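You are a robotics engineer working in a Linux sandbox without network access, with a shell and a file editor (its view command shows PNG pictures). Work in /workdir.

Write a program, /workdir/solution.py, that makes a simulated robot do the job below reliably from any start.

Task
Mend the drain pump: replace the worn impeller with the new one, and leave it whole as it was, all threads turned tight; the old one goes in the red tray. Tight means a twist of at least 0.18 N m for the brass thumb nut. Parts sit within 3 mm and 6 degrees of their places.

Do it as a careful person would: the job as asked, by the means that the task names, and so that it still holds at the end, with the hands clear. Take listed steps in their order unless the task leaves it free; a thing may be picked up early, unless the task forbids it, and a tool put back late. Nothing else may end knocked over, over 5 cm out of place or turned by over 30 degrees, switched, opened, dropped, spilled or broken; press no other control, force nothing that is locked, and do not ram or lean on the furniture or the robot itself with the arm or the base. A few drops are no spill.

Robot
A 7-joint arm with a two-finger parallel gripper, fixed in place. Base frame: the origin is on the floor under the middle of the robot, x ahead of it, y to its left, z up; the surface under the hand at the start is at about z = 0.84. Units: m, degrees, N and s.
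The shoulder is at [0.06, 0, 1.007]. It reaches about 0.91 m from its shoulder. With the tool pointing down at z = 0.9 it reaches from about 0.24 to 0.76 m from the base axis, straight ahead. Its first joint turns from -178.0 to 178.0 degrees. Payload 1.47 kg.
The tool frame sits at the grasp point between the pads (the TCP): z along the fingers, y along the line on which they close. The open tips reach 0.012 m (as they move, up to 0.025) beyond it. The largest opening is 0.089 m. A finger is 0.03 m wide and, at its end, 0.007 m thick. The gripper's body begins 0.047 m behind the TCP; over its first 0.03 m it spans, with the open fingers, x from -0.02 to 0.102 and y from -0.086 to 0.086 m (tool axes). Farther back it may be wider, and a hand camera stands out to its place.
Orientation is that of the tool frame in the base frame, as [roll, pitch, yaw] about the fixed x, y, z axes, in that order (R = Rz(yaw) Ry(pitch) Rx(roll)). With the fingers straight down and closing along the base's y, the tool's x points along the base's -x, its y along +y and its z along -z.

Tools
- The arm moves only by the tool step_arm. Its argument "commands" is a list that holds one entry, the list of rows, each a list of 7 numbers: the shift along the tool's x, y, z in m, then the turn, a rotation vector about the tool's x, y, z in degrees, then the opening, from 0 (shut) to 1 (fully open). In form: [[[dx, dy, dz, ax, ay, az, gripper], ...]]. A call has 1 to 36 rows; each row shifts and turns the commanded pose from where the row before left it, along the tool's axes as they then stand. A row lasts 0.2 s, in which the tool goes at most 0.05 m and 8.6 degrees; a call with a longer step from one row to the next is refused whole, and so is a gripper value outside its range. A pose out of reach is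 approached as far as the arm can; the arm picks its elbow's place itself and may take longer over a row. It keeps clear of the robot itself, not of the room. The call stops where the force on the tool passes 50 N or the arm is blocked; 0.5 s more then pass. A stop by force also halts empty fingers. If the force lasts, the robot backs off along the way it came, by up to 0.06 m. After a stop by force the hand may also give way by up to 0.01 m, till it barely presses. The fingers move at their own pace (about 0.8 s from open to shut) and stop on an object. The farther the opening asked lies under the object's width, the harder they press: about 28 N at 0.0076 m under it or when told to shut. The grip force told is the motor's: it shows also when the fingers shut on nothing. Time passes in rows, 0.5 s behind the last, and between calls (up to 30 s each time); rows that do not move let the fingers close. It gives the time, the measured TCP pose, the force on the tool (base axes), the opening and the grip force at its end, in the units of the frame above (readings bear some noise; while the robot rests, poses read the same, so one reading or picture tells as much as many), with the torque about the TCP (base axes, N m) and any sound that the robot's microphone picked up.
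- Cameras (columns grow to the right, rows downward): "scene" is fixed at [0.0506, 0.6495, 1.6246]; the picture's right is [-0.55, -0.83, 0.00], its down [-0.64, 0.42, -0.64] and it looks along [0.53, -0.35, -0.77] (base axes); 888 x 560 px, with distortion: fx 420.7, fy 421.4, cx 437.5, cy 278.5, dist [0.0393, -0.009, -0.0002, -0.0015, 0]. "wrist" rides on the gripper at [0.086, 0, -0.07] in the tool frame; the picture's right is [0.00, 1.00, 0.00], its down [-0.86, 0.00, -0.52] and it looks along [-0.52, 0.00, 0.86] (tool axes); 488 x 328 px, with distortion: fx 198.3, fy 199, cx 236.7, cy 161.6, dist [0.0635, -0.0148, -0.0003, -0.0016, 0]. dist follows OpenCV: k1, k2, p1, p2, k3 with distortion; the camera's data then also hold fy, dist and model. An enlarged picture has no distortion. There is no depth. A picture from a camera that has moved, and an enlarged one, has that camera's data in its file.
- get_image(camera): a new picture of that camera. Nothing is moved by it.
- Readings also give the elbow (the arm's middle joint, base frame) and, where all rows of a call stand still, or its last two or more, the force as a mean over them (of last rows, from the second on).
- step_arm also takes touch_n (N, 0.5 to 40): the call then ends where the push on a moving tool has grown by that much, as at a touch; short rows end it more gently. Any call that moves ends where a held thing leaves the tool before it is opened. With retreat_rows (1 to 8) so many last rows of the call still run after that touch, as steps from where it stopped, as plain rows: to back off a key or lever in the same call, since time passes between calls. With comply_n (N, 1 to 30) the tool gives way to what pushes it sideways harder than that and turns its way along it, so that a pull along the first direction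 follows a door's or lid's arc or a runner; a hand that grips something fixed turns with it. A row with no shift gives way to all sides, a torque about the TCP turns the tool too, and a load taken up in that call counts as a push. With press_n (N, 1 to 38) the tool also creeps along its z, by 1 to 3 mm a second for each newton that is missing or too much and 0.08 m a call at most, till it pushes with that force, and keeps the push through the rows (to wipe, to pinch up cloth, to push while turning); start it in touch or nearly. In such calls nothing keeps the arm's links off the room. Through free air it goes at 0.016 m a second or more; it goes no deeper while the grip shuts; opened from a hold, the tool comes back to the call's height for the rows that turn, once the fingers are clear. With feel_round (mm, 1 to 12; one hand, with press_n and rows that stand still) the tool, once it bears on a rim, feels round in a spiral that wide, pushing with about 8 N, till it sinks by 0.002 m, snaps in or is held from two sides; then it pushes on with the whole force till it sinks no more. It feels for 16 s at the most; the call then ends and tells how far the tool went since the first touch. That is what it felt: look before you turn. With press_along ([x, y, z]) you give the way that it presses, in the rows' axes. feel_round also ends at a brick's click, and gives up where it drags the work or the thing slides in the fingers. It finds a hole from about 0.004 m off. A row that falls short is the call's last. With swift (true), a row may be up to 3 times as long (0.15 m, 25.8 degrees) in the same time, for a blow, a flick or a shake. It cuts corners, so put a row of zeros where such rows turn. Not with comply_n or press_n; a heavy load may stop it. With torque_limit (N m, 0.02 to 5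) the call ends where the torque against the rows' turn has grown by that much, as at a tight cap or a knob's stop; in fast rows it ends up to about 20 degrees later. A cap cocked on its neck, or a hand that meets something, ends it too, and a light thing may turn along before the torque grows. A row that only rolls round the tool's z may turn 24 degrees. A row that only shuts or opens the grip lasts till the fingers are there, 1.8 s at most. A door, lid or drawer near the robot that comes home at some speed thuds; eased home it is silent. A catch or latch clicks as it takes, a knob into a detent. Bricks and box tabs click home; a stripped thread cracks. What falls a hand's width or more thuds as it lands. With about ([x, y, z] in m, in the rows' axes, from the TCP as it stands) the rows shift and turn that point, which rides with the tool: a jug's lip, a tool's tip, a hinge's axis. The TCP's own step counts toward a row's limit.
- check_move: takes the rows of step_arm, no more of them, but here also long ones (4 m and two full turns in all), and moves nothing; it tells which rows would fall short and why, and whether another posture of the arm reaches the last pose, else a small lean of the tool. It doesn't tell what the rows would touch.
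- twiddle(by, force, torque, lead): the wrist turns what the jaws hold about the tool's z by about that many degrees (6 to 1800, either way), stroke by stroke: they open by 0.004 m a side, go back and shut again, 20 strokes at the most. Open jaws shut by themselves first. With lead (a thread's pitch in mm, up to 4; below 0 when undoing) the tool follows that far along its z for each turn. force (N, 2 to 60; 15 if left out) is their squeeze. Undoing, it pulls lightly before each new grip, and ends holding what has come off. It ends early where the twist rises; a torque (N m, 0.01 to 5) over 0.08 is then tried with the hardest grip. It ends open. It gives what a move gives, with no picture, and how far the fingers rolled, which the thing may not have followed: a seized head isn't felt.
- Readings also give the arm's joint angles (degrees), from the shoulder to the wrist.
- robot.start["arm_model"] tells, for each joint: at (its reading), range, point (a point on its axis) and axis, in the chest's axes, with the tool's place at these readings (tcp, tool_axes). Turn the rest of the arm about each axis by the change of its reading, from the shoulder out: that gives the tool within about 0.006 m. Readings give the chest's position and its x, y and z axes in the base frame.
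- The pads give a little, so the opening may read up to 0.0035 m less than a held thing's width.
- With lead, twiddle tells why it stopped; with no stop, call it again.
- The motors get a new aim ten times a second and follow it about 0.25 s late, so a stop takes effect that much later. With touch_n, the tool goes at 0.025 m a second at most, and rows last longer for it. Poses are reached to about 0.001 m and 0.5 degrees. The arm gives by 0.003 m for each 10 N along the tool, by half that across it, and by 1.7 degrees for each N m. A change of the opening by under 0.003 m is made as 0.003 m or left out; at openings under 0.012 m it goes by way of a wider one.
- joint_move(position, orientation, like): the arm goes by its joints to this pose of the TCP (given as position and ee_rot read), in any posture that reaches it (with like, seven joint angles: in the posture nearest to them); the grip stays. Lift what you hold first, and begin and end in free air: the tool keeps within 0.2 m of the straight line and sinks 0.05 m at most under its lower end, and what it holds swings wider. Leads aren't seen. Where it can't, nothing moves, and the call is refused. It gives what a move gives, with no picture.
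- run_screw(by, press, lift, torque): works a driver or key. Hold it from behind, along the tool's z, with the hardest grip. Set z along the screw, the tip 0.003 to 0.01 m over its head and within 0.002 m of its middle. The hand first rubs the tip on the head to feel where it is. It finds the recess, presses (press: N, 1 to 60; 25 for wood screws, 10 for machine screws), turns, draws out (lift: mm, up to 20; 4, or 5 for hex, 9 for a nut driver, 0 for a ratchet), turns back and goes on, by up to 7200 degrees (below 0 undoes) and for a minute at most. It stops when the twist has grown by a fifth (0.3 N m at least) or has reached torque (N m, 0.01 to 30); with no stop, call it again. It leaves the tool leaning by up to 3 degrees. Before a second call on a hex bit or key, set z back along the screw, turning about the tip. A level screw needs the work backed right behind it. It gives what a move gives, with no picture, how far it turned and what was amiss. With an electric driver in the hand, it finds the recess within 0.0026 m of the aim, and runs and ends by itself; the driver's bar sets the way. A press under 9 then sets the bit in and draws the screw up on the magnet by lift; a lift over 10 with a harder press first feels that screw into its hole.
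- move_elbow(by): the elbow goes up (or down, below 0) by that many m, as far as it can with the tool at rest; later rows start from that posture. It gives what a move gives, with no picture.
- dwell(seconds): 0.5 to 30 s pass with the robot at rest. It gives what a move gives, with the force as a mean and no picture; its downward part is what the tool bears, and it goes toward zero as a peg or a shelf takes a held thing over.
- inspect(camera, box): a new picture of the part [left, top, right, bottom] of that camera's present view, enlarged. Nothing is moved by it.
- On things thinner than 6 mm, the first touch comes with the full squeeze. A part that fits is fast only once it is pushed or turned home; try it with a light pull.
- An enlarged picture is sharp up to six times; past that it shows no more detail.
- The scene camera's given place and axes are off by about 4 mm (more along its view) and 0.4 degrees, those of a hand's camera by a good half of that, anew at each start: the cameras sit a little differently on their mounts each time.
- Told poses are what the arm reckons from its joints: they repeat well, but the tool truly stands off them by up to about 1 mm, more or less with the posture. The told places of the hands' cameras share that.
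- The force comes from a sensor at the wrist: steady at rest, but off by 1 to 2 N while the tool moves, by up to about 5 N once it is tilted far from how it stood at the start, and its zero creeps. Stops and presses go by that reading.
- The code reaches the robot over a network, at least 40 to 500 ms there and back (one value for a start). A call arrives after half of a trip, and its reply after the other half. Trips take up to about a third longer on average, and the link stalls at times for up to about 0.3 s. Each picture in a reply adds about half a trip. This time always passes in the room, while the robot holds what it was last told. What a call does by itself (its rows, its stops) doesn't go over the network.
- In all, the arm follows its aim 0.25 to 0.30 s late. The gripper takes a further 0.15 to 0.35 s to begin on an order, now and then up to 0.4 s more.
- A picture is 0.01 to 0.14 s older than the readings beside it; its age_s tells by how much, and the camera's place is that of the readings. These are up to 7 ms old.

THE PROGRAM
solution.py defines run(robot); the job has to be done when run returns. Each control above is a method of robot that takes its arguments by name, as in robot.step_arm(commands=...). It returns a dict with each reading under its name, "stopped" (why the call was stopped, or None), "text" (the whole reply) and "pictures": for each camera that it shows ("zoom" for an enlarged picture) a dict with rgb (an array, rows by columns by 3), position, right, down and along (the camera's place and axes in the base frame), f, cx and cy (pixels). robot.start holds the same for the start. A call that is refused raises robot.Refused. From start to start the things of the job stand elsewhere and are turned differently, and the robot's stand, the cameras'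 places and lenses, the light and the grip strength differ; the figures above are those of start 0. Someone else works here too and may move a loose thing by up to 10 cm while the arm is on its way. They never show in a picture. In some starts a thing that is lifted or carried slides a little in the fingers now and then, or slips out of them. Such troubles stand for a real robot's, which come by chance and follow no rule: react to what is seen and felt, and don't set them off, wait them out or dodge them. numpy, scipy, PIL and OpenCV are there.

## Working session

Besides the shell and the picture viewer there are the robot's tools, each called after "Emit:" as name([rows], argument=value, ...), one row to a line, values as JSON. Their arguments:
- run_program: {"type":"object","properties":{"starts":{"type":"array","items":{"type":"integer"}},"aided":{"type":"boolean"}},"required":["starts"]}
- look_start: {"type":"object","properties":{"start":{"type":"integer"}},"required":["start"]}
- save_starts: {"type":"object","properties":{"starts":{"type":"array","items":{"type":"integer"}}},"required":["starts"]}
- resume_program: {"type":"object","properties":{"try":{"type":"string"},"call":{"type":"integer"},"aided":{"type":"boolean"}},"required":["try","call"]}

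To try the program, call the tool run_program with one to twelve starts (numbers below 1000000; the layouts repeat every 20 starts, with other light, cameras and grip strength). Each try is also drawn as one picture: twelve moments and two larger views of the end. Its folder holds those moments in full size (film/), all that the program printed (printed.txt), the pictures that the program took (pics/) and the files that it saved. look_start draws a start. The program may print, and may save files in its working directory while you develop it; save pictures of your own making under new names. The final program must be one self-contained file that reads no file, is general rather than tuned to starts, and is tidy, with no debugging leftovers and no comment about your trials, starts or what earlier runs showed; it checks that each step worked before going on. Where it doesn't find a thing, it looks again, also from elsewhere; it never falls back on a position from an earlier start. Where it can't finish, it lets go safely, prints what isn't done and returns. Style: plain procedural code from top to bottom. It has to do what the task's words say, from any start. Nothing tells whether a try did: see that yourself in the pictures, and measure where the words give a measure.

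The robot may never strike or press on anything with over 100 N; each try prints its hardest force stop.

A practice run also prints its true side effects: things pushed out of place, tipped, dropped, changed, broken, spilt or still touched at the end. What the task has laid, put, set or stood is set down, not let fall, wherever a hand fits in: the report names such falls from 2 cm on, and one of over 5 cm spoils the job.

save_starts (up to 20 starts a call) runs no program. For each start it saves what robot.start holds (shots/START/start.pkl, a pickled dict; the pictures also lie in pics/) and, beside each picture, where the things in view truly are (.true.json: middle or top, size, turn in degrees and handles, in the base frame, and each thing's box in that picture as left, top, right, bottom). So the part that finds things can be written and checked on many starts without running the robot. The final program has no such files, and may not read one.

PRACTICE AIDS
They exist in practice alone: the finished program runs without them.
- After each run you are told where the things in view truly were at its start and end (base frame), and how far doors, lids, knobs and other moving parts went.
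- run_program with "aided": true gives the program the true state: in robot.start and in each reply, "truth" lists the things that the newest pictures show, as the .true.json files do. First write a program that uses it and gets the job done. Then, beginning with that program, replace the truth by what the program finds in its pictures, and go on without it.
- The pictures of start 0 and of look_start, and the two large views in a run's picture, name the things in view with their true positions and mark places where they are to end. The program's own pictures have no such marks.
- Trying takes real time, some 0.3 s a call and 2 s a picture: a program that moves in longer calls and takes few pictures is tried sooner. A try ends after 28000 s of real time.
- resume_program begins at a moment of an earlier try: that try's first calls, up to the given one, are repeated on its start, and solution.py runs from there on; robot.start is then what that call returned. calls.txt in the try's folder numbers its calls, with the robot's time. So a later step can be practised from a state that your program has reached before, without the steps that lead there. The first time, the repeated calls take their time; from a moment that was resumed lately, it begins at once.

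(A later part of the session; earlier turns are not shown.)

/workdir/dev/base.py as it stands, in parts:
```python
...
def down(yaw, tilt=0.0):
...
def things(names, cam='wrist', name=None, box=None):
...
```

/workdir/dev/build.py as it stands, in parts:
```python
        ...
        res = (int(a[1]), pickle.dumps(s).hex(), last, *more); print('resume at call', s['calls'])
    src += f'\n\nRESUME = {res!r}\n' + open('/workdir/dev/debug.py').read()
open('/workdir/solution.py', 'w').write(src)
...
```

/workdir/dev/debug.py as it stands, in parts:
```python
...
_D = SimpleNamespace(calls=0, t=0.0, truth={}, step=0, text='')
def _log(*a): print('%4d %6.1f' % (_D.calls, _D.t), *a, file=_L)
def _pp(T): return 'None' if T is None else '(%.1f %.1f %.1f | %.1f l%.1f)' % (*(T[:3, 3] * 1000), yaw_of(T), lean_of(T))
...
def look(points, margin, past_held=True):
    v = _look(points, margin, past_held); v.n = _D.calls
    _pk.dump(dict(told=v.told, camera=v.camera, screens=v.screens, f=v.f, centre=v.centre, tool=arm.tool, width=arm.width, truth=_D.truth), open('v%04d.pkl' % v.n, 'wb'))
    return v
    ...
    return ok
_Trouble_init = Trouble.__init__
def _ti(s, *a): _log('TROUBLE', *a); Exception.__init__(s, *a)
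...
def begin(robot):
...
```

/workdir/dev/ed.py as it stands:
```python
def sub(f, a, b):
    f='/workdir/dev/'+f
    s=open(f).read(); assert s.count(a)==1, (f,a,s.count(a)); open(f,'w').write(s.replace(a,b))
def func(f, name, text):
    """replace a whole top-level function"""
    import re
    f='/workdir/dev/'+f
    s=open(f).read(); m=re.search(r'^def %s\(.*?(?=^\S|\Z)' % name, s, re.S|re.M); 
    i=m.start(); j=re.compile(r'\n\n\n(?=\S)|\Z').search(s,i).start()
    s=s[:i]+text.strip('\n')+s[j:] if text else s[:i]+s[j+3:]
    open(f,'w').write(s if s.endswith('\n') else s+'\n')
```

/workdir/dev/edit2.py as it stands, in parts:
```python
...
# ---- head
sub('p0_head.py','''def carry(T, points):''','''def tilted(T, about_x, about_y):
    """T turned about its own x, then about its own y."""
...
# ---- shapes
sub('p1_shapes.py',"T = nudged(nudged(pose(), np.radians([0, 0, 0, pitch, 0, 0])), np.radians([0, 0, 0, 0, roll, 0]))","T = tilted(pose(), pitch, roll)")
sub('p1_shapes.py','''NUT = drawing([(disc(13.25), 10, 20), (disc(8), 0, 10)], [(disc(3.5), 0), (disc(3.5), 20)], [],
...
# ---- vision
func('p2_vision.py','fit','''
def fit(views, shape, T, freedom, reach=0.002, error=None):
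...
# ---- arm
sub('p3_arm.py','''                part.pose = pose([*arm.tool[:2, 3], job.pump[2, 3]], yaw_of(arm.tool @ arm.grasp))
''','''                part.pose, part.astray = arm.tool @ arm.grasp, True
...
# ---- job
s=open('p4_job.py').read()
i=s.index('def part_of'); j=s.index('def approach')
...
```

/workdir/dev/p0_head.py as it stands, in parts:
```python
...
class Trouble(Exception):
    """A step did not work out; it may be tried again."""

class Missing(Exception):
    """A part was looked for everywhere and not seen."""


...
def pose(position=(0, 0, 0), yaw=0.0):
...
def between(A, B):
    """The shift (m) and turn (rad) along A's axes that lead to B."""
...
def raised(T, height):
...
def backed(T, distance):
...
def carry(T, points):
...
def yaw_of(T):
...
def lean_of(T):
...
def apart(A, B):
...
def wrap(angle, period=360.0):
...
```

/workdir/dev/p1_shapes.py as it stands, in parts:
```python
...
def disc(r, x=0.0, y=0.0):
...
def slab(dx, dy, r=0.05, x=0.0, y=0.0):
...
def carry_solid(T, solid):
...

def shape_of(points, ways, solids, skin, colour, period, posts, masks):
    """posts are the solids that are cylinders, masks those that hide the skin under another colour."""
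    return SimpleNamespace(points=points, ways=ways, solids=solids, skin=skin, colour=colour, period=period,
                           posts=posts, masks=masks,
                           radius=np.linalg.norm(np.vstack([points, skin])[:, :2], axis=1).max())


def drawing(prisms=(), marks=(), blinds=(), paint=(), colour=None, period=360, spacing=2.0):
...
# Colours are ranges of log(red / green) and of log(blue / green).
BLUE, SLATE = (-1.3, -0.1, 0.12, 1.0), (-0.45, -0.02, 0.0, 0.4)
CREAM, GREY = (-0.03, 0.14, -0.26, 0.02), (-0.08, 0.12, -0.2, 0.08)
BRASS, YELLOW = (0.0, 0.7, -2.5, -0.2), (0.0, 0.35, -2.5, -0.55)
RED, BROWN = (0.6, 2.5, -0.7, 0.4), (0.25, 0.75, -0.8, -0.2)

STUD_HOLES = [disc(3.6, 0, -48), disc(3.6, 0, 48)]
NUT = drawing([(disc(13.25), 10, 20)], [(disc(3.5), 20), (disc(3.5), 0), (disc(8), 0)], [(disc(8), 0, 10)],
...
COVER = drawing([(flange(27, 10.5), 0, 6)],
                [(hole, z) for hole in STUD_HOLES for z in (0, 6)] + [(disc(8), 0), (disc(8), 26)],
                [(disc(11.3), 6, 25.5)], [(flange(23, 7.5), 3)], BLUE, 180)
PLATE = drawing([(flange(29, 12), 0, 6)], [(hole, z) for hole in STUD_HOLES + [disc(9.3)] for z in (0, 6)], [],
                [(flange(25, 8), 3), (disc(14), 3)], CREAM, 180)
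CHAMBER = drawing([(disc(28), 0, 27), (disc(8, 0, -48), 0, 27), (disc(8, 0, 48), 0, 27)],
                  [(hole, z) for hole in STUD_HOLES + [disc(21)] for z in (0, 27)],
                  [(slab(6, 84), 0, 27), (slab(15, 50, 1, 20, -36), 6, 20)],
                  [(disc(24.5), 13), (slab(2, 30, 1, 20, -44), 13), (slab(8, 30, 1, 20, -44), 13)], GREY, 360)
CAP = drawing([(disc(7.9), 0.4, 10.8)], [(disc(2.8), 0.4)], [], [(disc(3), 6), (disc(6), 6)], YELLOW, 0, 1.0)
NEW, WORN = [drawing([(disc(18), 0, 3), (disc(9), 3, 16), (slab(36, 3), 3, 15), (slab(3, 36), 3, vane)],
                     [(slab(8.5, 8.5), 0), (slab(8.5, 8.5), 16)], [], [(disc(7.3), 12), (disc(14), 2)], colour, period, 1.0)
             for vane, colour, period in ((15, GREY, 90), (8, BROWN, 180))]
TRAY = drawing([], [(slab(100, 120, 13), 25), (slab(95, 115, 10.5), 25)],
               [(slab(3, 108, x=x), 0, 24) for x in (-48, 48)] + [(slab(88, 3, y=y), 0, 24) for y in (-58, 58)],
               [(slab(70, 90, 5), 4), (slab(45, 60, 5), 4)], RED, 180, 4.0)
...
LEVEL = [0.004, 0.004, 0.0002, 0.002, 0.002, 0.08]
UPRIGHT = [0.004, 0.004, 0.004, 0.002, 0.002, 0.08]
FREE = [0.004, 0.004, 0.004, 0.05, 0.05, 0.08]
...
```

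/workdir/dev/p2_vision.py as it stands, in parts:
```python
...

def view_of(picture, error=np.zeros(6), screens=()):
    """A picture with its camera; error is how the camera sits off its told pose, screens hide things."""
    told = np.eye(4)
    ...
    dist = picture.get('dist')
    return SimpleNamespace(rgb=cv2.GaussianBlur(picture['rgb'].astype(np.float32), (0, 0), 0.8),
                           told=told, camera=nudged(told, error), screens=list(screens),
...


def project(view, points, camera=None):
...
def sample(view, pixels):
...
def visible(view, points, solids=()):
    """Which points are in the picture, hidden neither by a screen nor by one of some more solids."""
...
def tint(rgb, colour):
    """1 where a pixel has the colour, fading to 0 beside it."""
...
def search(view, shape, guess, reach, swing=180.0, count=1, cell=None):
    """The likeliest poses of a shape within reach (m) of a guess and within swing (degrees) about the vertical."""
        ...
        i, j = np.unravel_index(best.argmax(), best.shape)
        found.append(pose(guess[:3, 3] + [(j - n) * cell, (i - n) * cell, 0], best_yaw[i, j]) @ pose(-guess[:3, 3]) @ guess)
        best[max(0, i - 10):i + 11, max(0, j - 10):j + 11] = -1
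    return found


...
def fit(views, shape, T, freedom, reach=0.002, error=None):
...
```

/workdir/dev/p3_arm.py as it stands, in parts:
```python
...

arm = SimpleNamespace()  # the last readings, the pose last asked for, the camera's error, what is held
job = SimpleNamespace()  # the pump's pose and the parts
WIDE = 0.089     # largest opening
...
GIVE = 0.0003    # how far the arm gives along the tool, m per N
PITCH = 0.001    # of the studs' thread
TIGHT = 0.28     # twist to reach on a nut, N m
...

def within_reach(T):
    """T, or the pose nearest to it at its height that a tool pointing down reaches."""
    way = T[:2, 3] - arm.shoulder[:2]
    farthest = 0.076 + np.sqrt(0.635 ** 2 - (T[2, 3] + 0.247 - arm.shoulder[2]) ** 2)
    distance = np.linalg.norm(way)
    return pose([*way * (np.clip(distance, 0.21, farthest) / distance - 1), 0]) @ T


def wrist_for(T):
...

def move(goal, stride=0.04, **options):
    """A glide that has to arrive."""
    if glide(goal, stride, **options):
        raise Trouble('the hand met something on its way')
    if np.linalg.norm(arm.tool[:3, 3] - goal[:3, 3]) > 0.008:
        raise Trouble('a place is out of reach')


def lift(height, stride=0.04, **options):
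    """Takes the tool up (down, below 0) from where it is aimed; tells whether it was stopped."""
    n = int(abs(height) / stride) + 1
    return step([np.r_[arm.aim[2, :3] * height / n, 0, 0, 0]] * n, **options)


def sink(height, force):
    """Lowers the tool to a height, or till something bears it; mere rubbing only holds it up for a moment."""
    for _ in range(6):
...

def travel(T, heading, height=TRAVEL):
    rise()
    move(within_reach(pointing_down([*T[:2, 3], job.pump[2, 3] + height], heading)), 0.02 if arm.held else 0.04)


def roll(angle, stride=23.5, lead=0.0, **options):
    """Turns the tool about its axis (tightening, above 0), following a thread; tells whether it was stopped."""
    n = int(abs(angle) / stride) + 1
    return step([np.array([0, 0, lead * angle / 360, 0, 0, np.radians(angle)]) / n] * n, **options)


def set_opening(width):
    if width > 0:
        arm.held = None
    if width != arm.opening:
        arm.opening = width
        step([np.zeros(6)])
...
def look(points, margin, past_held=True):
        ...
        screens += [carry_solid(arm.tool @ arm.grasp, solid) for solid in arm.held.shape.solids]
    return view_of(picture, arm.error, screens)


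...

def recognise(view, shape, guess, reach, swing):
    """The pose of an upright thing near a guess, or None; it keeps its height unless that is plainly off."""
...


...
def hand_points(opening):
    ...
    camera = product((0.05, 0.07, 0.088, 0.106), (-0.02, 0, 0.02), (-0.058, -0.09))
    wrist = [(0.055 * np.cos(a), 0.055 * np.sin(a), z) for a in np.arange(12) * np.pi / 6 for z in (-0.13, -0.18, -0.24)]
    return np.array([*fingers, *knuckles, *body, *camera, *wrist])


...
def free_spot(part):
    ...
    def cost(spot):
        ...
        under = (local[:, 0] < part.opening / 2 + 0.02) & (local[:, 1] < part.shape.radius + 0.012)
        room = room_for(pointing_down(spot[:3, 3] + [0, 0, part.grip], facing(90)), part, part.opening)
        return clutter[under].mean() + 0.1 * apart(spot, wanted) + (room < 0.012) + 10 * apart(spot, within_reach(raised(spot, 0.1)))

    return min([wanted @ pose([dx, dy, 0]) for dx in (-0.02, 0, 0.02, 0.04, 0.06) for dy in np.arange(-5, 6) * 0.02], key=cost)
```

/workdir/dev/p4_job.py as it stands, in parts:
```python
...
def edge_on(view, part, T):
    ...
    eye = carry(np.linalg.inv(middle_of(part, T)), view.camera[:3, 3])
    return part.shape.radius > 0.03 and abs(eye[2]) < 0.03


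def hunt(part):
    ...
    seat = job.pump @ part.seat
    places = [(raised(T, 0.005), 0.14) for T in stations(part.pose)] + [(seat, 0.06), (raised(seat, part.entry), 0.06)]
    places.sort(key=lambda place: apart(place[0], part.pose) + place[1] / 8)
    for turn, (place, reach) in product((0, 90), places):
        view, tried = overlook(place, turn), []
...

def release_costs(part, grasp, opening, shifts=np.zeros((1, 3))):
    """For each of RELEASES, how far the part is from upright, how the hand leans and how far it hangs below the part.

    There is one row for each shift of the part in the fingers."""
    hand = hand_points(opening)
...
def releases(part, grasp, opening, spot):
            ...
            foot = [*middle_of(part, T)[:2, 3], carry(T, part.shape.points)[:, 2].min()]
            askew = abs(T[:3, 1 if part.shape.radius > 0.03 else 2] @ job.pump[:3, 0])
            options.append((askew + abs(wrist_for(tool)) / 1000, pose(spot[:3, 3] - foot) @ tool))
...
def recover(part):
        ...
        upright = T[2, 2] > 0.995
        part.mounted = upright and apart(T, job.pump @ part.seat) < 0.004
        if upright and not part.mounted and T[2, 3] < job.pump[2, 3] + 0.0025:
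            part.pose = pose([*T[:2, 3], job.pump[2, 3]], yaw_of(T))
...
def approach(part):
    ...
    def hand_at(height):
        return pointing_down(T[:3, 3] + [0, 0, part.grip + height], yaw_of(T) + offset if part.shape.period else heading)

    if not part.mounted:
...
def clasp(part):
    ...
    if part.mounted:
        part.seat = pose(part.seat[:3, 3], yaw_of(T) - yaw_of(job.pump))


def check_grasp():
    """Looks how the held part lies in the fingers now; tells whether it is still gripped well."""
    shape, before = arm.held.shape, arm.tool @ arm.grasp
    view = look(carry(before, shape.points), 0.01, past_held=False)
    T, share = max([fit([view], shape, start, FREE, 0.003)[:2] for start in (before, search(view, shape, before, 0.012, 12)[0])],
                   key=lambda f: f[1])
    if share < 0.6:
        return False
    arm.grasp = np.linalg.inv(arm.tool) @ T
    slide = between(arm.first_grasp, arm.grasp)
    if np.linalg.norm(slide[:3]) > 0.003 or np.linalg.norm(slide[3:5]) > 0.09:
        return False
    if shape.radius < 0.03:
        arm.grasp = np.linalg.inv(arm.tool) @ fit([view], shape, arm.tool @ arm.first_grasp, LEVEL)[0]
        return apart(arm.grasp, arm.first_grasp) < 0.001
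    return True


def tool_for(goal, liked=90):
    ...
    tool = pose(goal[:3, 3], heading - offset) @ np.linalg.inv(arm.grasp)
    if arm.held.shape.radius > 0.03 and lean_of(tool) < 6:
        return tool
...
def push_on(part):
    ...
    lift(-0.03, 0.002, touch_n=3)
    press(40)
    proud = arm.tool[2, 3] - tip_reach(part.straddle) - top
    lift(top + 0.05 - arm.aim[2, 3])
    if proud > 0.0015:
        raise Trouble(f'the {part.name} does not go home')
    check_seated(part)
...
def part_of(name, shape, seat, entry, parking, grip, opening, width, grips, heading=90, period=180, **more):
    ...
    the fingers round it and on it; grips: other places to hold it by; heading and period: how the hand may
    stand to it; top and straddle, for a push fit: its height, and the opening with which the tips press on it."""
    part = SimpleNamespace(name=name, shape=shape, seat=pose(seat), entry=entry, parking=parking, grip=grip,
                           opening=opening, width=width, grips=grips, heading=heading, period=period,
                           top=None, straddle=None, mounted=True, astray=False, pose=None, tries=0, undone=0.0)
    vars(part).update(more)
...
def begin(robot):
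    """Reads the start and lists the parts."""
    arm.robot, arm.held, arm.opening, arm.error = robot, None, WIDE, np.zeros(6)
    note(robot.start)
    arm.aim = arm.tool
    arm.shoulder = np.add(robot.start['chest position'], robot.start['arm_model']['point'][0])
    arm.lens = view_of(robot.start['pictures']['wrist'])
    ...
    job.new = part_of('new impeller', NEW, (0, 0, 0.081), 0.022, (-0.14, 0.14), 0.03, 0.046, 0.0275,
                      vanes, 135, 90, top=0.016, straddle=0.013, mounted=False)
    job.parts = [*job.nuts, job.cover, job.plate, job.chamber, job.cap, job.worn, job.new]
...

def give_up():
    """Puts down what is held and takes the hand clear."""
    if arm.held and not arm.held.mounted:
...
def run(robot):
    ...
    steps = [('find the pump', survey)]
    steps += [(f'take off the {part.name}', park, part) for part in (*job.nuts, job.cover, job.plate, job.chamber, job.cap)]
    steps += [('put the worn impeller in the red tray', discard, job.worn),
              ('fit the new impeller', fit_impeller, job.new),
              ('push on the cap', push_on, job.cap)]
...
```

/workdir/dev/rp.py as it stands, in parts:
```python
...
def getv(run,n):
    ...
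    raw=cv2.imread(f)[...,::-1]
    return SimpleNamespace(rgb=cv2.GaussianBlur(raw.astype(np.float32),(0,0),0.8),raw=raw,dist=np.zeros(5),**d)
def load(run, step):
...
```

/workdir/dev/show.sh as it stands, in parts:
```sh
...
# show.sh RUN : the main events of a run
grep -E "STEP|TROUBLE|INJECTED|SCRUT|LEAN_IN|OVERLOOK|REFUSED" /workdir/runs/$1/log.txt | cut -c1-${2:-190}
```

```bash
cd /workdir/dev; cat > t16.py <<'E'
exec(open('rp.py').read())
import re
ims=[]
for run in sorted(glob.glob('/workdir/runs/021_*')):
    run=run.split('/')[-1]; step=0; got=0
    for l in open(f'/workdir/runs/{run}/log.txt'):
        w=l.split()
        if len(w)>3 and w[2]=='STEP': step=int(w[3])
        m=re.match(r'\s*(\d+)\s+[\d.]+\s+fit chamber L \(([-\d.]+) ([-\d.]+) ([-\d.]+) \| ([-\d.]+) ',l)
        if m and step==10 and not got:
            got=1; v=getv(run,int(m[1])); T=pose(np.array(m.groups()[1:4],float)/1000,float(m[5]))
            im=draw(v,CHAMBER,T if len(ims)%4==0 else None); ims.append(cv2.resize(im,None,fx=380/im.shape[1],fy=380/im.shape[1],interpolation=cv2.INTER_AREA))
save('a',tile(ims,4))
E
python t16.py
```

```text
(no output)
```

View /workdir/pics/a.png

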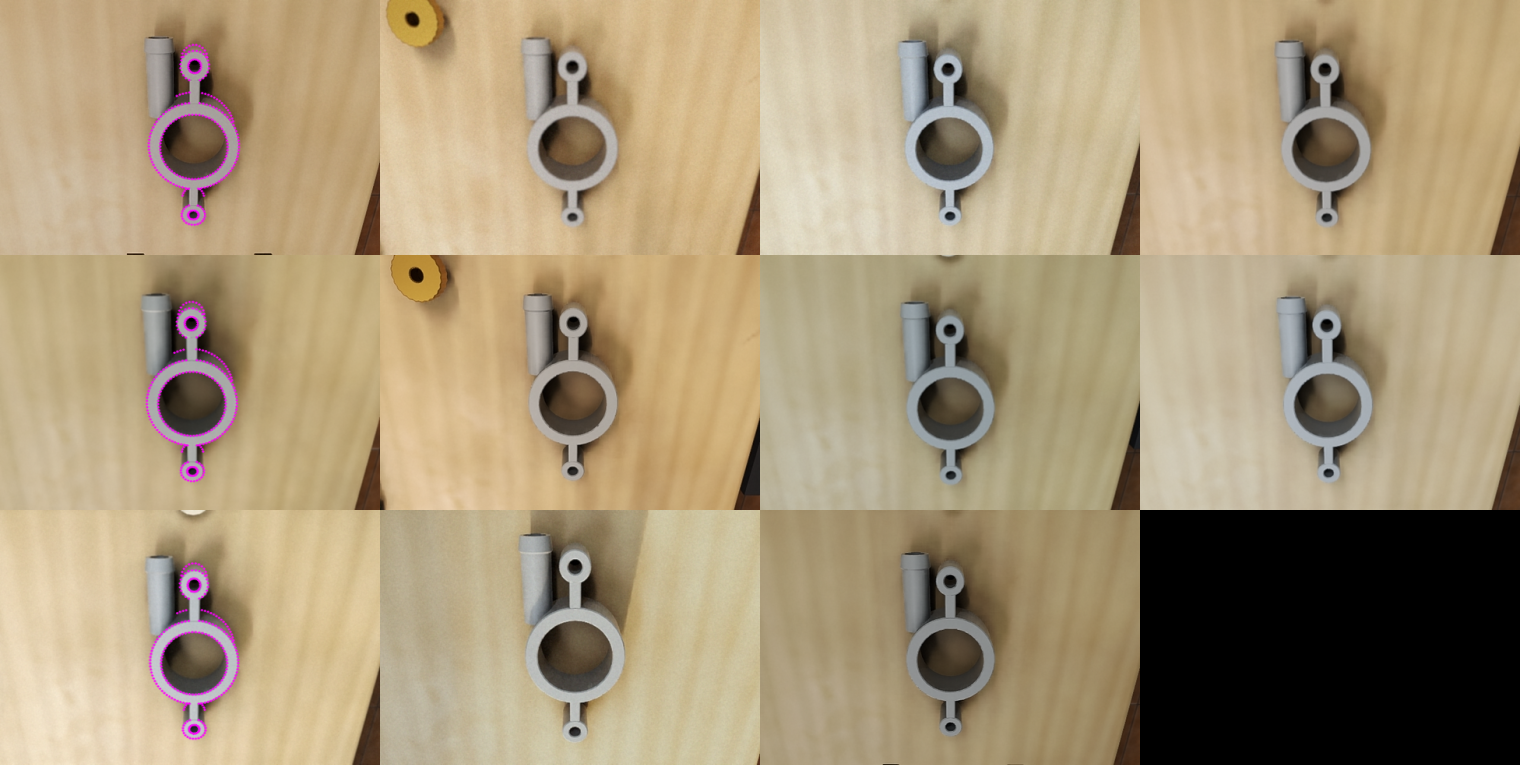

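```bash
cd /workdir/dev; mkdir -p bak; cp p*.py bak/; cat > e30.py <<'E'
from ed import *
# ---- shapes
func('p1_shapes.py','shape_of','''
def shape_of(points, ways, solids, skin, colour, period, posts, masks):
    """posts are the solids that are cylinders, masks those that hide the skin under another colour."""
    radius = np.linalg.norm(np.vstack([points, skin])[:, :2], axis=1).max()
    return SimpleNamespace(points=points, ways=ways, solids=solids, skin=skin, colour=colour, period=period,
                           posts=posts, masks=masks, radius=radius, long=radius > 0.03)
''')
sub('p1_shapes.py','BLUE, SLATE = (-1.3, -0.1, 0.12, 1.0), (-0.45, -0.02, 0.0, 0.4)','BLUE, SLATE = (-1.3, -0.1, 0.12, 1.0), (-0.45, 0.04, -0.02, 0.4)')
sub('p1_shapes.py','''RED, BROWN = (0.6, 2.5, -0.7, 0.4), (0.25, 0.75, -0.8, -0.2)
''','''RED, BROWN = (0.6, 2.5, -0.7, 0.4), (0.25, 0.75, -0.8, -0.2)
TRUE_SLATE = np.array([-0.13, 0.0, 0.13])  # the pump's base in neutral light, as log(colour / green)
''')
sub('p1_shapes.py','''                     [(slab(8.5, 8.5), 0), (slab(8.5, 8.5), 16)], [], [(disc(7.3), 12), (disc(14), 2)], colour, period, 1.0)
''','''                     [(slab(8.5, 8.5), 0), (slab(8.5, 8.5), 16)], [],
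                     [(disc(7.3), 12), (disc(14), 2)], colour, period, 1.0)
''')
# ---- vision
sub('p2_vision.py','''def view_of(picture, error=np.zeros(6), screens=()):
    """A picture with its camera; error is how the camera sits off its told pose, screens hide things."""''',
'''def view_of(picture, error=np.zeros(6), cast=0.0, screens=()):
    """A picture with its camera, put right for the camera's error of pose and colour cast; screens hide things."""''')
sub('p2_vision.py','''cv2.GaussianBlur(picture['rgb'].astype(np.float32), (0, 0), 0.8),''','''cv2.GaussianBlur((picture['rgb'] / np.exp(cast)).astype(np.float32), (0, 0), 0.8),''')
func('p2_vision.py','painted','''
def skin_colours(view, shape, T):
    skin = carry(T, shape.skin)
    skin = skin[visible(view, skin, [carry_solid(T, solid) for solid in shape.masks])]
    return sample(view, project(view, skin)[None])[0] if len(skin) else np.zeros((1, 3))


def painted(view, shape, T):
    """The share of a shape's visible skin that has its colour."""
    return tint(skin_colours(view, shape, T), shape.colour).mean()
''')
sub('p2_vision.py','''        found.append(pose(guess[:3, 3] + [(j - n) * cell, (i - n) * cell, 0], best_yaw[i, j]) @ pose(-guess[:3, 3]) @ guess)
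''','''        place = guess[:3, 3] + [(j - n) * cell, (i - n) * cell, 0]
        found.append(pose(place, best_yaw[i, j]) @ pose(-guess[:3, 3]) @ guess)
''')
# ---- arm
sub('p3_arm.py','the pose last asked for, the camera\'s error, what is held','the pose last asked for, the camera\'s errors, what is held')
func('p3_arm.py','within_reach','''
def within_reach(T):
    """The tool pose T, or the nearest one at its height that the arm reaches; a tilted hand keeps a margin."""
    *way, height = backed(T, 0.247)[:3, 3] - arm.shoulder
    farthest = 0.076 + np.sqrt(0.635 ** 2 - height ** 2) - 0.0007 * lean_of(T)
    distance = np.linalg.norm(way)
    return pose(np.r_[way, 0] * (np.clip(distance, 0.21, farthest) / distance - 1)) @ T
''')
func('p3_arm.py','move','''
def move(goal, stride=0.04, **options):
    """A glide that has to arrive."""
    if glide(goal, stride, **options):
        raise Trouble('the hand met something on its way')
    if np.linalg.norm(between(arm.tool, goal) * [1, 1, 1, 0.05, 0.05, 0.05]) > 0.008:
        raise OutOfReach('a place is out of reach')


def swing_to(goal):
    """Goes by the joints to a pose in free air, in the arm's usual posture."""
    angles = Rotation.from_matrix(goal[:3, :3]).as_euler('xyz', degrees=True)
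    posture = np.array([bearing(goal), 10, 0, 90, 0, 90, wrist_for(goal)])
    note(arm.robot.joint_move(position=goal[:3, 3].tolist(), orientation=angles.tolist(), like=posture.tolist()))
    arm.aim = arm.tool
''')
sub('p0_head.py','''class Missing(Exception):''','''class OutOfReach(Trouble):
    """The arm fell short of a pose."""


class Missing(Exception):''')
func('p3_arm.py','press','''
def press(height, enough):
    """Presses the tool down to a height, using the arm's give as a spring, and then on past enough force.

    Tells whether it got there."""
    idle = arm.force[2]
    for _ in range(10):
        force, there = arm.force[2] - idle, arm.tool[2, 3] < height + 0.0015
        if force > PUSH - 3 or lift(-min(PUSH - force, 20) * GIVE, 0.0015) or (there and force > enough):
            break
    return arm.tool[2, 3] < height + 0.0015
''')
sub('p3_arm.py','''PITCH = 0.001 ''','''PUSH = 40.0      # hardest push on a push fit, N
PITCH = 0.001 ''')
func('p3_arm.py','travel','''
def travel(T, heading, height=TRAVEL):
    """Takes the tool up, straightens it and brings it over a place."""
    if lean_of(arm.aim) > 8:
        rise(HIGH)
        glide(within_reach(arm.aim))
        glide(within_reach(pointing_down(arm.aim[:3, 3], yaw_of(arm.aim))))
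    rise()
    goal = within_reach(pointing_down([*T[:2, 3], job.pump[2, 3] + height], heading))
    try:
        move(goal, 0.02 if arm.held else 0.04)
    except OutOfReach:
        rise(0.27)
        swing_to(within_reach(raised(goal, max(0.0, 0.27 - height))))
        move(goal)
''')
sub('p3_arm.py','return view_of(picture, arm.error, screens)','return view_of(picture, arm.error, arm.cast, screens)')
func('p3_arm.py','recognise','''
def best_fit(view, shape, starts, freedom, reach=0.002):
    """Fits a shape from several poses; gives the best start, the pose that it led to and that pose's share."""
    fits = [(start, *fit([view], shape, start, freedom, reach)[:2]) for start in starts]
    return max(fits, key=lambda f: f[2] + 0.3 * painted(view, shape, f[1]))


def recognise(view, shape, guess, reach, swing):
    """The pose of an upright thing near a guess, or None; it keeps its height unless that is plainly off."""
    start, T, share = best_fit(view, shape, [guess, *search(view, shape, guess, reach, swing)], UPRIGHT)
    if abs(T[2, 3] - guess[2, 3]) < 0.0045:
        level, level_share, _ = fit([view], shape, start, LEVEL)
        if confirmed(view, shape, level, level_share):
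            return level
    return T if confirmed(view, shape, T, share) else None
''')
sub('p3_arm.py','''    wrist = [(0.055 * np.cos(a), 0.055 * np.sin(a), z) for a in np.arange(12) * np.pi / 6 for z in (-0.13, -0.18, -0.24)]
''','''    wrist = [(0.055 * np.cos(a), 0.055 * np.sin(a), z)
             for a in np.arange(12) * np.pi / 6 for z in (-0.13, -0.18, -0.24)]
''')
sub('p3_arm.py','''        room = room_for(pointing_down(spot[:3, 3] + [0, 0, part.grip], facing(90)), part, part.opening)
        return clutter[under].mean() + 0.1 * apart(spot, wanted) + (room < 0.012) + 10 * apart(spot, within_reach(raised(spot, 0.1)))

    return min([wanted @ pose([dx, dy, 0]) for dx in (-0.02, 0, 0.02, 0.04, 0.06) for dy in np.arange(-5, 6) * 0.02], key=cost)
''','''        tool = pointing_down(spot[:3, 3] + [0, 0, part.grip], facing(90))
        cramped = room_for(tool, part, part.opening) < 0.012
        beyond = apart(tool, within_reach(raised(tool, 0.07)))
        return clutter[under].mean() + 0.1 * apart(spot, wanted) + cramped + 10 * beyond

    return min([wanted @ pose([0.02 * i, 0.02 * j, 0]) for i in range(-1, 4) for j in range(-5, 6)], key=cost)
''')
# ---- job
sub('p4_job.py','return part.shape.radius > 0.03 and abs(eye[2]) < 0.03','return part.shape.long and abs(eye[2]) < 0.03')
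sub('p4_job.py','1 if part.shape.radius > 0.03 else 2','1 if part.shape.long else 2')
sub('p4_job.py','if arm.held.shape.radius > 0.03 and lean_of(tool) < 6:','if arm.held.shape.long and lean_of(tool) < 6:')
sub('p4_job.py','''    places = [(raised(T, 0.005), 0.14) for T in stations(part.pose)] + [(seat, 0.06), (raised(seat, part.entry), 0.06)]
''','''    places = [(raised(T, 0.005), 0.14) for T in stations(part.pose)]
    places += [(seat, 0.06), (raised(seat, part.entry), 0.06)]
''')
sub('p4_job.py','''    """For each of RELEASES, how far the part is from upright, how the hand leans and how far it hangs below the part.

    There is one row for each shift of the part in the fingers."""''','''    """Rates each of RELEASES by the part's tilt, the hand's lean and how far the hand hangs below the part.

    There is one row for each shift of the part in the fingers."""''')
sub('p4_job.py','''        part.mounted = upright and apart(T, job.pump @ part.seat) < 0.004
''','''        level = upright or (part.shape.long and lean_of(T) < 6)
        part.mounted = level and apart(T, job.pump @ part.seat) < 0.004
''')
sub('p4_job.py','''        return pointing_down(T[:3, 3] + [0, 0, part.grip + height], yaw_of(T) + offset if part.shape.period else heading)
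''','''        turn = yaw_of(T) + offset if part.shape.period else heading
        return pointing_down(T[:3, 3] + [0, 0, part.grip + height], turn)
''')
sub('p4_job.py','''        part.seat = pose(part.seat[:3, 3], yaw_of(T) - yaw_of(job.pump))
''','''        turn = yaw_of(T) - yaw_of(job.pump)
        part.seat = pose(part.seat[:3, 3], 180 * round(turn / 180) if part.shape.long else turn)
''')
func('p4_job.py','check_grasp','''
def check_grasp():
    """Looks how the held part lies in the fingers now; tells whether it is still gripped well."""
    shape, before = arm.held.shape, arm.tool @ arm.grasp
    view = look(carry(before, shape.points), 0.012, past_held=False)
    slid = [search(view, shape, raised(before, -drop), 0.012, 12)[0] for drop in (0, 0.006, 0.012)]
    _, T, share = best_fit(view, shape, [before, *slid], FREE, 0.003)
    if not confirmed(view, shape, T, share - 0.1):
        return False
    arm.grasp = np.linalg.inv(arm.tool) @ T
    slide = between(arm.first_grasp, arm.grasp)
    if np.linalg.norm(slide[:3]) > 0.003 or np.linalg.norm(slide[3:5]) > 0.09:
        return False
    if not shape.long:
        arm.grasp = np.linalg.inv(arm.tool) @ fit([view], shape, arm.tool @ arm.first_grasp, LEVEL)[0]
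        return apart(arm.grasp, arm.first_grasp) < 0.001
    return True
''')
sub('p4_job.py','''    press(40)
    proud = arm.tool[2, 3] - tip_reach(part.straddle) - top
    lift(top + 0.05 - arm.aim[2, 3])
    if proud > 0.0015:
''','''    home = press(top + tip_reach(part.straddle), part.push)
    lift(top + 0.05 - arm.aim[2, 3])
    if not home:
''')
sub('p4_job.py','''    stand to it; top and straddle, for a push fit: its height, and the opening with which the tips press on it."""''',
'''    stand to it; top, straddle and push, for a push fit: its height, the opening with which the tips press
    on it, and the force that is enough once it is down."""''')
sub('p4_job.py','''                           top=None, straddle=None, mounted=True, astray=False, pose=None, tries=0, undone=0.0)''',
'''                           top=None, straddle=None, push=PUSH,
                           mounted=True, astray=False, pose=None, tries=0, undone=0.0)''')
sub('p4_job.py','top=0.016, straddle=0.013, mounted=False)','top=0.016, straddle=0.013, push=16.0, mounted=False)')
sub('p4_job.py','''    arm.robot, arm.held, arm.opening, arm.error = robot, None, WIDE, np.zeros(6)
    note(robot.start)
    arm.aim = arm.tool
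''','''    arm.robot, arm.opening, arm.error, arm.cast = robot, WIDE, np.zeros(6), np.zeros(3)
    arm.held = arm.held_width = arm.grasp = arm.first_grasp = None
    note(robot.start)
    arm.aim, arm.idle_force, arm.idle_twist = arm.tool, arm.force, arm.twist
''')
func('p4_job.py','survey','''
def reach_pump():
    """Brings the hand's camera high over the pump and finds the pump in its picture."""
    for T in spot_pump():
        T = pose(T[:3, 3], bearing(T) + wrap(yaw_of(T) - bearing(T), 180))
        above = within_reach(pointing_down(T[:3, 3] + [0, 0, 0.3], yaw_of(T) + 180))
        try:
            swing_to(above)
        except arm.robot.Refused:
            move(above)
        found = measure(pump_shape(), T, 0.04)
        if found is not None:
            return found
    raise Trouble('the pump is nowhere to be seen')


def feel_height():
    """Touches the cover's boss with the shut fingers to learn how high the pump stands."""
    set_opening(0)
    boss = job.pump[2, 3] + 0.143 + tip_reach(0)
    move(pointing_down([*job.pump[:2, 3], boss + 0.025], facing(180)), touch_n=4)
    if not lift(-0.045, 0.0015, touch_n=2.5):
        raise Trouble('the pump is not where it was')
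    job.pump = raised(job.pump, arm.tool[2, 3] - boss)
    rise()
    set_opening(WIDE)


def calibrate():
    """Learns from three sides of the pump how the hand's camera sits and how it tints its pictures."""
    shape, views = pump_shape(), []
    for heading, height in ((180, 0.26), (270, TRAVEL), (180, TRAVEL), (90, TRAVEL)):
        travel(job.pump, facing(heading), height)
        views.append(look(carry(job.pump, shape.points), 0.008))
    T, error = job.pump, arm.error
    for reach in (0.006, 0.002):
        T, share, error = fit(views, shape, T, LEVEL, reach, error)
    if share < 0.6:
        raise Trouble('the pictures of the pump do not agree')
    level = np.log(np.vstack([skin_colours(view, shape, T) for view in views]) + 4)
    job.pump, arm.error = T, error
    arm.cast = arm.cast + np.median(level - level[:, 1:2], 0) - TRUE_SLATE


def survey():
    job.pump = reach_pump()
    feel_height()
    calibrate()
    job.new.pose = job.pump @ pose([0, 0.2, 0.004])
    job.tray = find('red tray', TRAY, job.pump @ pose([-0.03, -0.2, 0]))
''')
func('p4_job.py','give_up','''
def put_down():
    if arm.held and not arm.held.mounted and not arm.held.astray:
        set_down(free_spot(arm.held))


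def clear_off():
    if arm.held and not arm.held.mounted:
        let_go()
    set_opening(min(WIDE, arm.width + PLAY))
    rise(HIGH)
''')
sub('p4_job.py','''            give_up()
''','''            attempt(put_down)
            attempt(clear_off)
''')
E
python e30.py && python build.py final && awk 'length>120{print FILENAME": "FNR": "length}' /workdir/solution.py; grep -n "radius > 0.03\|radius < 0.03\|within_reach" /workdir/solution.py; python -c "
import sys; sys.path.insert(0,'/workdir'); import solution as s
print([(n, round(getattr(s,n).radius,3), getattr(s,n).long) for n in 'NUT COVER PLATE CHAMBER CAP NEW WORN'.split()])"
```

```text
/workdir/solution.py: 1474: 124
147:                           posts=posts, masks=masks, radius=radius, long=radius > 0.03)
473:def within_reach(T):
586:    if missing > 0.004 and glide(within_reach(raised(arm.aim, missing)), 0.025):
594:        glide(within_reach(arm.aim))
595:        glide(within_reach(pointing_down(arm.aim[:3, 3], yaw_of(arm.aim))))
597:    goal = within_reach(pointing_down([*T[:2, 3], job.pump[2, 3] + height], heading))
602:        swing_to(within_reach(raised(goal, max(0.0, 0.27 - height))))
785:        beyond = apart(tool, within_reach(raised(tool, 0.07)))
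1377:        above = within_reach(pointing_down(T[:3, 3] + [0, 0, 0.3], yaw_of(T) + 180))
[('NUT', np.float64(0.013), np.False_), ('COVER', np.float64(0.058), np.True_), ('PLATE', np.float64(0.06), np.True_), ('CHAMBER', np.float64(0.063), np.True_), ('CAP', np.float64(0.008), np.False_), ('NEW', np.float64(0.018), np.False_), ('WORN', np.float64(0.018), np.False_)]
```

```bash
cd /workdir/dev; cat > e31.py <<'E'
from ed import *
sub('p3_arm.py','''        glide(within_reach(arm.aim))
        glide(within_reach(pointing_down(arm.aim[:3, 3], yaw_of(arm.aim))))
''','''        if glide(within_reach(arm.aim)) or glide(within_reach(pointing_down(arm.aim[:3, 3], yaw_of(arm.aim)))):
            raise Trouble('the hand met something on its way')
''')
sub('p4_job.py','''    steps += [(f'take off the {part.name}', park, part) for part in (*job.nuts, job.cover, job.plate, job.chamber, job.cap)]
''','''    steps += [(f'take off the {part.name}', park, part)
              for part in (*job.nuts, job.cover, job.plate, job.chamber, job.cap)]
''')
sub('debug.py','tool=arm.tool, width=arm.width, truth=_D.truth)','tool=arm.tool, width=arm.width, truth=_D.truth, cast=arm.cast)')
sub('debug.py','''_Trouble_init = Trouble.__init__''','''_calibrate = calibrate
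def calibrate():
    _calibrate(); _log('CAST', np.round(arm.cast, 2))
_swing_to = swing_to
def swing_to(goal):
    _log('SWING', _pp(goal)); _swing_to(goal)
_Trouble_init = Trouble.__init__''')
sub('rp.py','''cv2.GaussianBlur(raw.astype(np.float32),(0,0),0.8),raw=raw''','''cv2.GaussianBlur((raw/np.exp(d.get('cast',0.0))).astype(np.float32),(0,0),0.8),raw=raw''')
E
python e31.py; sed -i 's/STEP|TROUBLE/STEP|CAST|SWING|TROUBLE/' show.sh; ls t*.py; ls /workdir/shots | wc -l; cat t10.py | head -30
```

```text
t1.py
t10.py
t11.py
t12.py
t13.py
t14.py
t15.py
t16.py
t2.py
t3.py
t4.py
t5.py
t6.py
t7.py
t8.py
t9.py
tools.py
tz.py
20
import sys, pickle, time
exec(open('/workdir/solution.py').read())
np.set_printoptions(precision=2, suppress=True, linewidth=170)
r=SimpleNamespace(start=pickle.load(open('/workdir/shots/0/start.pkl','rb')))
begin(r); job.pump=pose([0.58,0.17,0.84]); job.tray=job.pump@pose([-0.03,-0.2,0]); job.new.pose=job.pump@pose([0,0.2,0.004])
def tl(T): return np.degrees(np.arccos(np.clip(T[2,2],-1,1)))
def test(part,xy,ax,ay,level=0.0,yaw=20):
    part.mounted=False; part.astray=True
    T=tilted(pose(yaw=yaw),ax,ay); T=job.pump@pose([*xy,level-carry(T,part.shape.points)[:,2].min()])@T
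    t0=time.time(); G=grasps(part,T); G=__import__('itertools').chain([next(G)],G); t1=time.time()
    for k,(tool,w) in enumerate(G):
        if min(room_for(x,part,w+PLAY) for x in (tool,backed(tool,0.025)))>=0.0018: break
    else: print(part.name,'NONE',0); return
    g=np.linalg.inv(tool)@T; spot=job.pump@pose([*part.parking,0])
    for n,goal in enumerate(releases(part,g,w+PLAY,spot)):
        if room_for(goal,part,w+PLAY)>=0.0018: break
    hand=carry(goal,hand_points(w+PLAY))
    print(part.name,'tilt %.0f'%tl(T),'n',0,'k',k,'w',w,'pick z',tool[:3,2],'lean %.0f'%lean_of(tool),'mid in tool',middle_of(part,g)[:3,3]*1000,'-> rel',n,'lean %.0f'%lean_of(goal),'tilt %.0f'%tl(goal@g),'hand low %.1f'%((hand[:,2].min()-0.84)*1000),'t %.1f %.1f'%(t1-t0,time.time()-t1))
    part.mounted=True
n=job.nuts[0]
test(n,(-0.15,0),0,180); test(n,(-0.15,0),0,90); test(n,(-0.15,0),0,62); test(n,(-0.029,0.053),0,0,0.013); test(n,(-0.004,0.067),-52,0,0.013); test(n,(-0.054,-0.067),0,180,0.013)
test(job.cover,(-0.15,0),0,126); test(job.cover,(-0.09,-0.04),26,0); test(job.cover,(-0.1,-0.03),0,126,yaw=80)
test(job.plate,(-0.085,0.02),0,14); test(job.plate,(-0.15,0.02),0,0);
test(job.chamber,(-0.15,0),0,180); test(job.chamber,(-0.15,0),0,90); test(job.chamber,(-0.1,0),20,0)
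test(job.cap,(-0.15,0),0,180); test(job.cap,(-0.15,0),0,90); test(job.cap,(-0.045,0.0),0,90,0.013)
test(job.new,(-0.15,0),0,180); test(job.new,(-0.15,0),0,100); test(job.worn,(-0.03,-0.2),0,0,0.004)
```

```bash
cd /workdir/dev; cat > t17.py <<'E'
exec(open('rp.py').read())
from tools import truth, start
rng=np.random.default_rng(0)
for s in sorted(int(x.split('/')[-1]) for x in glob.glob('/workdir/shots/*')):
    st=start(s); begin(SimpleNamespace(start=st)); t=[v for k,v in truth(s).items() if 'motor' in k][0]; out=[]
    for cast in ([0,0,0],[-0.17,0,0.12],[0.17,0,-0.12]):
        v=view_of(st['pictures']['scene'],cast=np.array(cast)); S=sightings(v,pump_shape(),pose([0.5,0,0.84]),0.42)
        d=[np.linalg.norm(T[:2,3]-t['centre'][:2]) for T in S]
        k=[i for i,x in enumerate(d) if x<0.02]
        out.append('%s/%d p%.2f'%(k[0] if k else '--',len(S),painted(v,pump_shape(),S[k[0]]) if k else 0))
    print(s,out,flush=True)
E
timeout 550 python t17.py
```

```text
0 ['0/1 p0.98', '0/1 p0.50', '0/1 p0.98']
1 ['0/2 p1.00', '0/1 p0.47', '0/2 p1.00']
2 ['0/1 p0.95', '0/1 p0.61', '0/1 p0.98']
3 ['0/1 p0.97', '0/1 p0.38', '0/1 p1.00']Traceback (most recent call last):
  File "/workdir/dev/t17.py", line 5, in <module>
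    st=start(s); begin(SimpleNamespace(start=st)); t=[v for k,v in truth(s).items() if 'motor' in k][0]; out=[]
                                                     ~~~~~~~~~~~~~~~~~~~~~~~~~~~~~~~~~~~~~~~~~~~~~~~^^^
IndexError: list index out of range
```

```bash
cd /workdir/dev; python - <<'E'
from tools import *
print({k:v.get('centre') for k,v in truth(4).items()})
E
sed -i "s/if 'motor' in k\]\[0\]/if 'motor' in k or 'cover' in k][0]/" t17.py; timeout 560 python t17.py
```

```text
{'new impeller': [0.56, 0.37, 0.852], 'red pump gasket': [0.58, 0.17, 0.921], 'grey pump chamber': [0.58, 0.168, 0.937], 'cream wear plate': [0.58, 0.17, 0.954], 'blue pump cover': [0.58, 0.17, 0.97], 'brass thumb nut': [0.58, 0.122, 0.973], 'pump scrap': None, 'red tray': [0.57, -0.019, 0.852]}
0 ['0/1 p0.98', '0/1 p0.50', '0/1 p0.98']
1 ['0/2 p1.00', '0/1 p0.47', '0/2 p1.00']
2 ['0/1 p0.95', '0/1 p0.61', '0/1 p0.98']
3 ['0/1 p0.97', '0/1 p0.38', '0/1 p1.00']
4 ['0/1 p1.00', '0/1 p0.56', '0/1 p1.00']
5 ['0/1 p1.00', '0/1 p0.85', '0/1 p1.00']
6 ['0/2 p1.00', '0/2 p0.84', '0/2 p1.00']
7 ['0/1 p0.98', '0/2 p0.32', '0/1 p0.98']
8 ['0/1 p0.98', '0/1 p0.43', '0/1 p1.00']
9 ['0/1 p0.99', '0/1 p0.59', '0/1 p1.00']
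10 ['0/1 p0.98', '0/1 p0.37', '0/1 p0.99']
11 ['0/1 p1.00', '--/0 p0.00', '0/2 p1.00']
12 ['0/1 p0.97', '0/1 p0.61', '0/1 p0.98']
13 ['0/1 p0.84', '0/1 p0.40', '0/2 p1.00']
14 ['0/1 p1.00', '0/1 p0.60', '0/1 p1.00']
15 ['0/1 p0.97', '0/1 p0.43', '0/1 p0.98']
16 ['0/1 p0.96', '--/0 p0.00', '0/1 p1.00']
17 ['0/1 p0.99', '0/2 p0.30', '0/1 p1.00']
18 ['0/1 p1.00', '0/1 p0.57', '0/1 p1.00']
19 ['0/1 p1.00', '0/1 p0.56', '0/1 p1.00']
```

```bash
cd /workdir/dev; python - <<'E'
from ed import *
sub('p1_shapes.py','(-0.45, 0.04, -0.02, 0.4)','(-0.5, 0.12, -0.1, 0.45)')
E
timeout 560 python t17.py | tr '\n' ' '; RATE=0.3 EDGE=0.6 python build.py
```

```text
0 ['0/1 p0.98', '0/1 p0.94', '0/1 p0.99'] 1 ['0/1 p1.00', '0/3 p0.99', '0/2 p1.00'] 2 ['0/1 p0.96', '0/1 p0.95', '0/1 p1.00'] 3 ['0/1 p1.00', '0/1 p0.80', '0/1 p1.00'] 4 ['0/1 p1.00', '0/1 p0.98', '0/1 p1.00'] 5 ['0/1 p1.00', '0/1 p1.00', '0/1 p1.00'] 6 ['0/2 p1.00', '0/2 p1.00', '0/2 p1.00'] 7 ['0/1 p0.98', '0/1 p0.77', '0/1 p0.99'] 8 ['0/1 p1.00', '0/1 p0.94', '0/1 p1.00'] 9 ['0/1 p1.00', '0/1 p0.93', '0/1 p1.00'] 10 ['0/1 p0.98', '0/1 p0.85', '0/1 p1.00'] 11 ['0/1 p1.00', '0/1 p0.77', '0/2 p1.00'] 12 ['0/1 p0.98', '0/1 p0.93', '0/1 p1.00'] 13 ['0/1 p1.00', '0/1 p0.65', '0/1 p1.00'] 14 ['0/1 p1.00', '0/1 p0.99', '0/1 p1.00'] 15 ['0/1 p0.97', '0/1 p0.88', '0/1 p1.00'] 16 ['0/1 p1.00', '0/1 p0.75', '0/1 p1.00'] 17 ['0/1 p1.00', '0/1 p0.72', '0/1 p1.00'] 18 ['0/1 p1.00', '0/1 p0.96', '0/1 p1.00'] 19 ['0/1 p1.00', '0/1 p0.92', '0/1 p1.00'] 
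```

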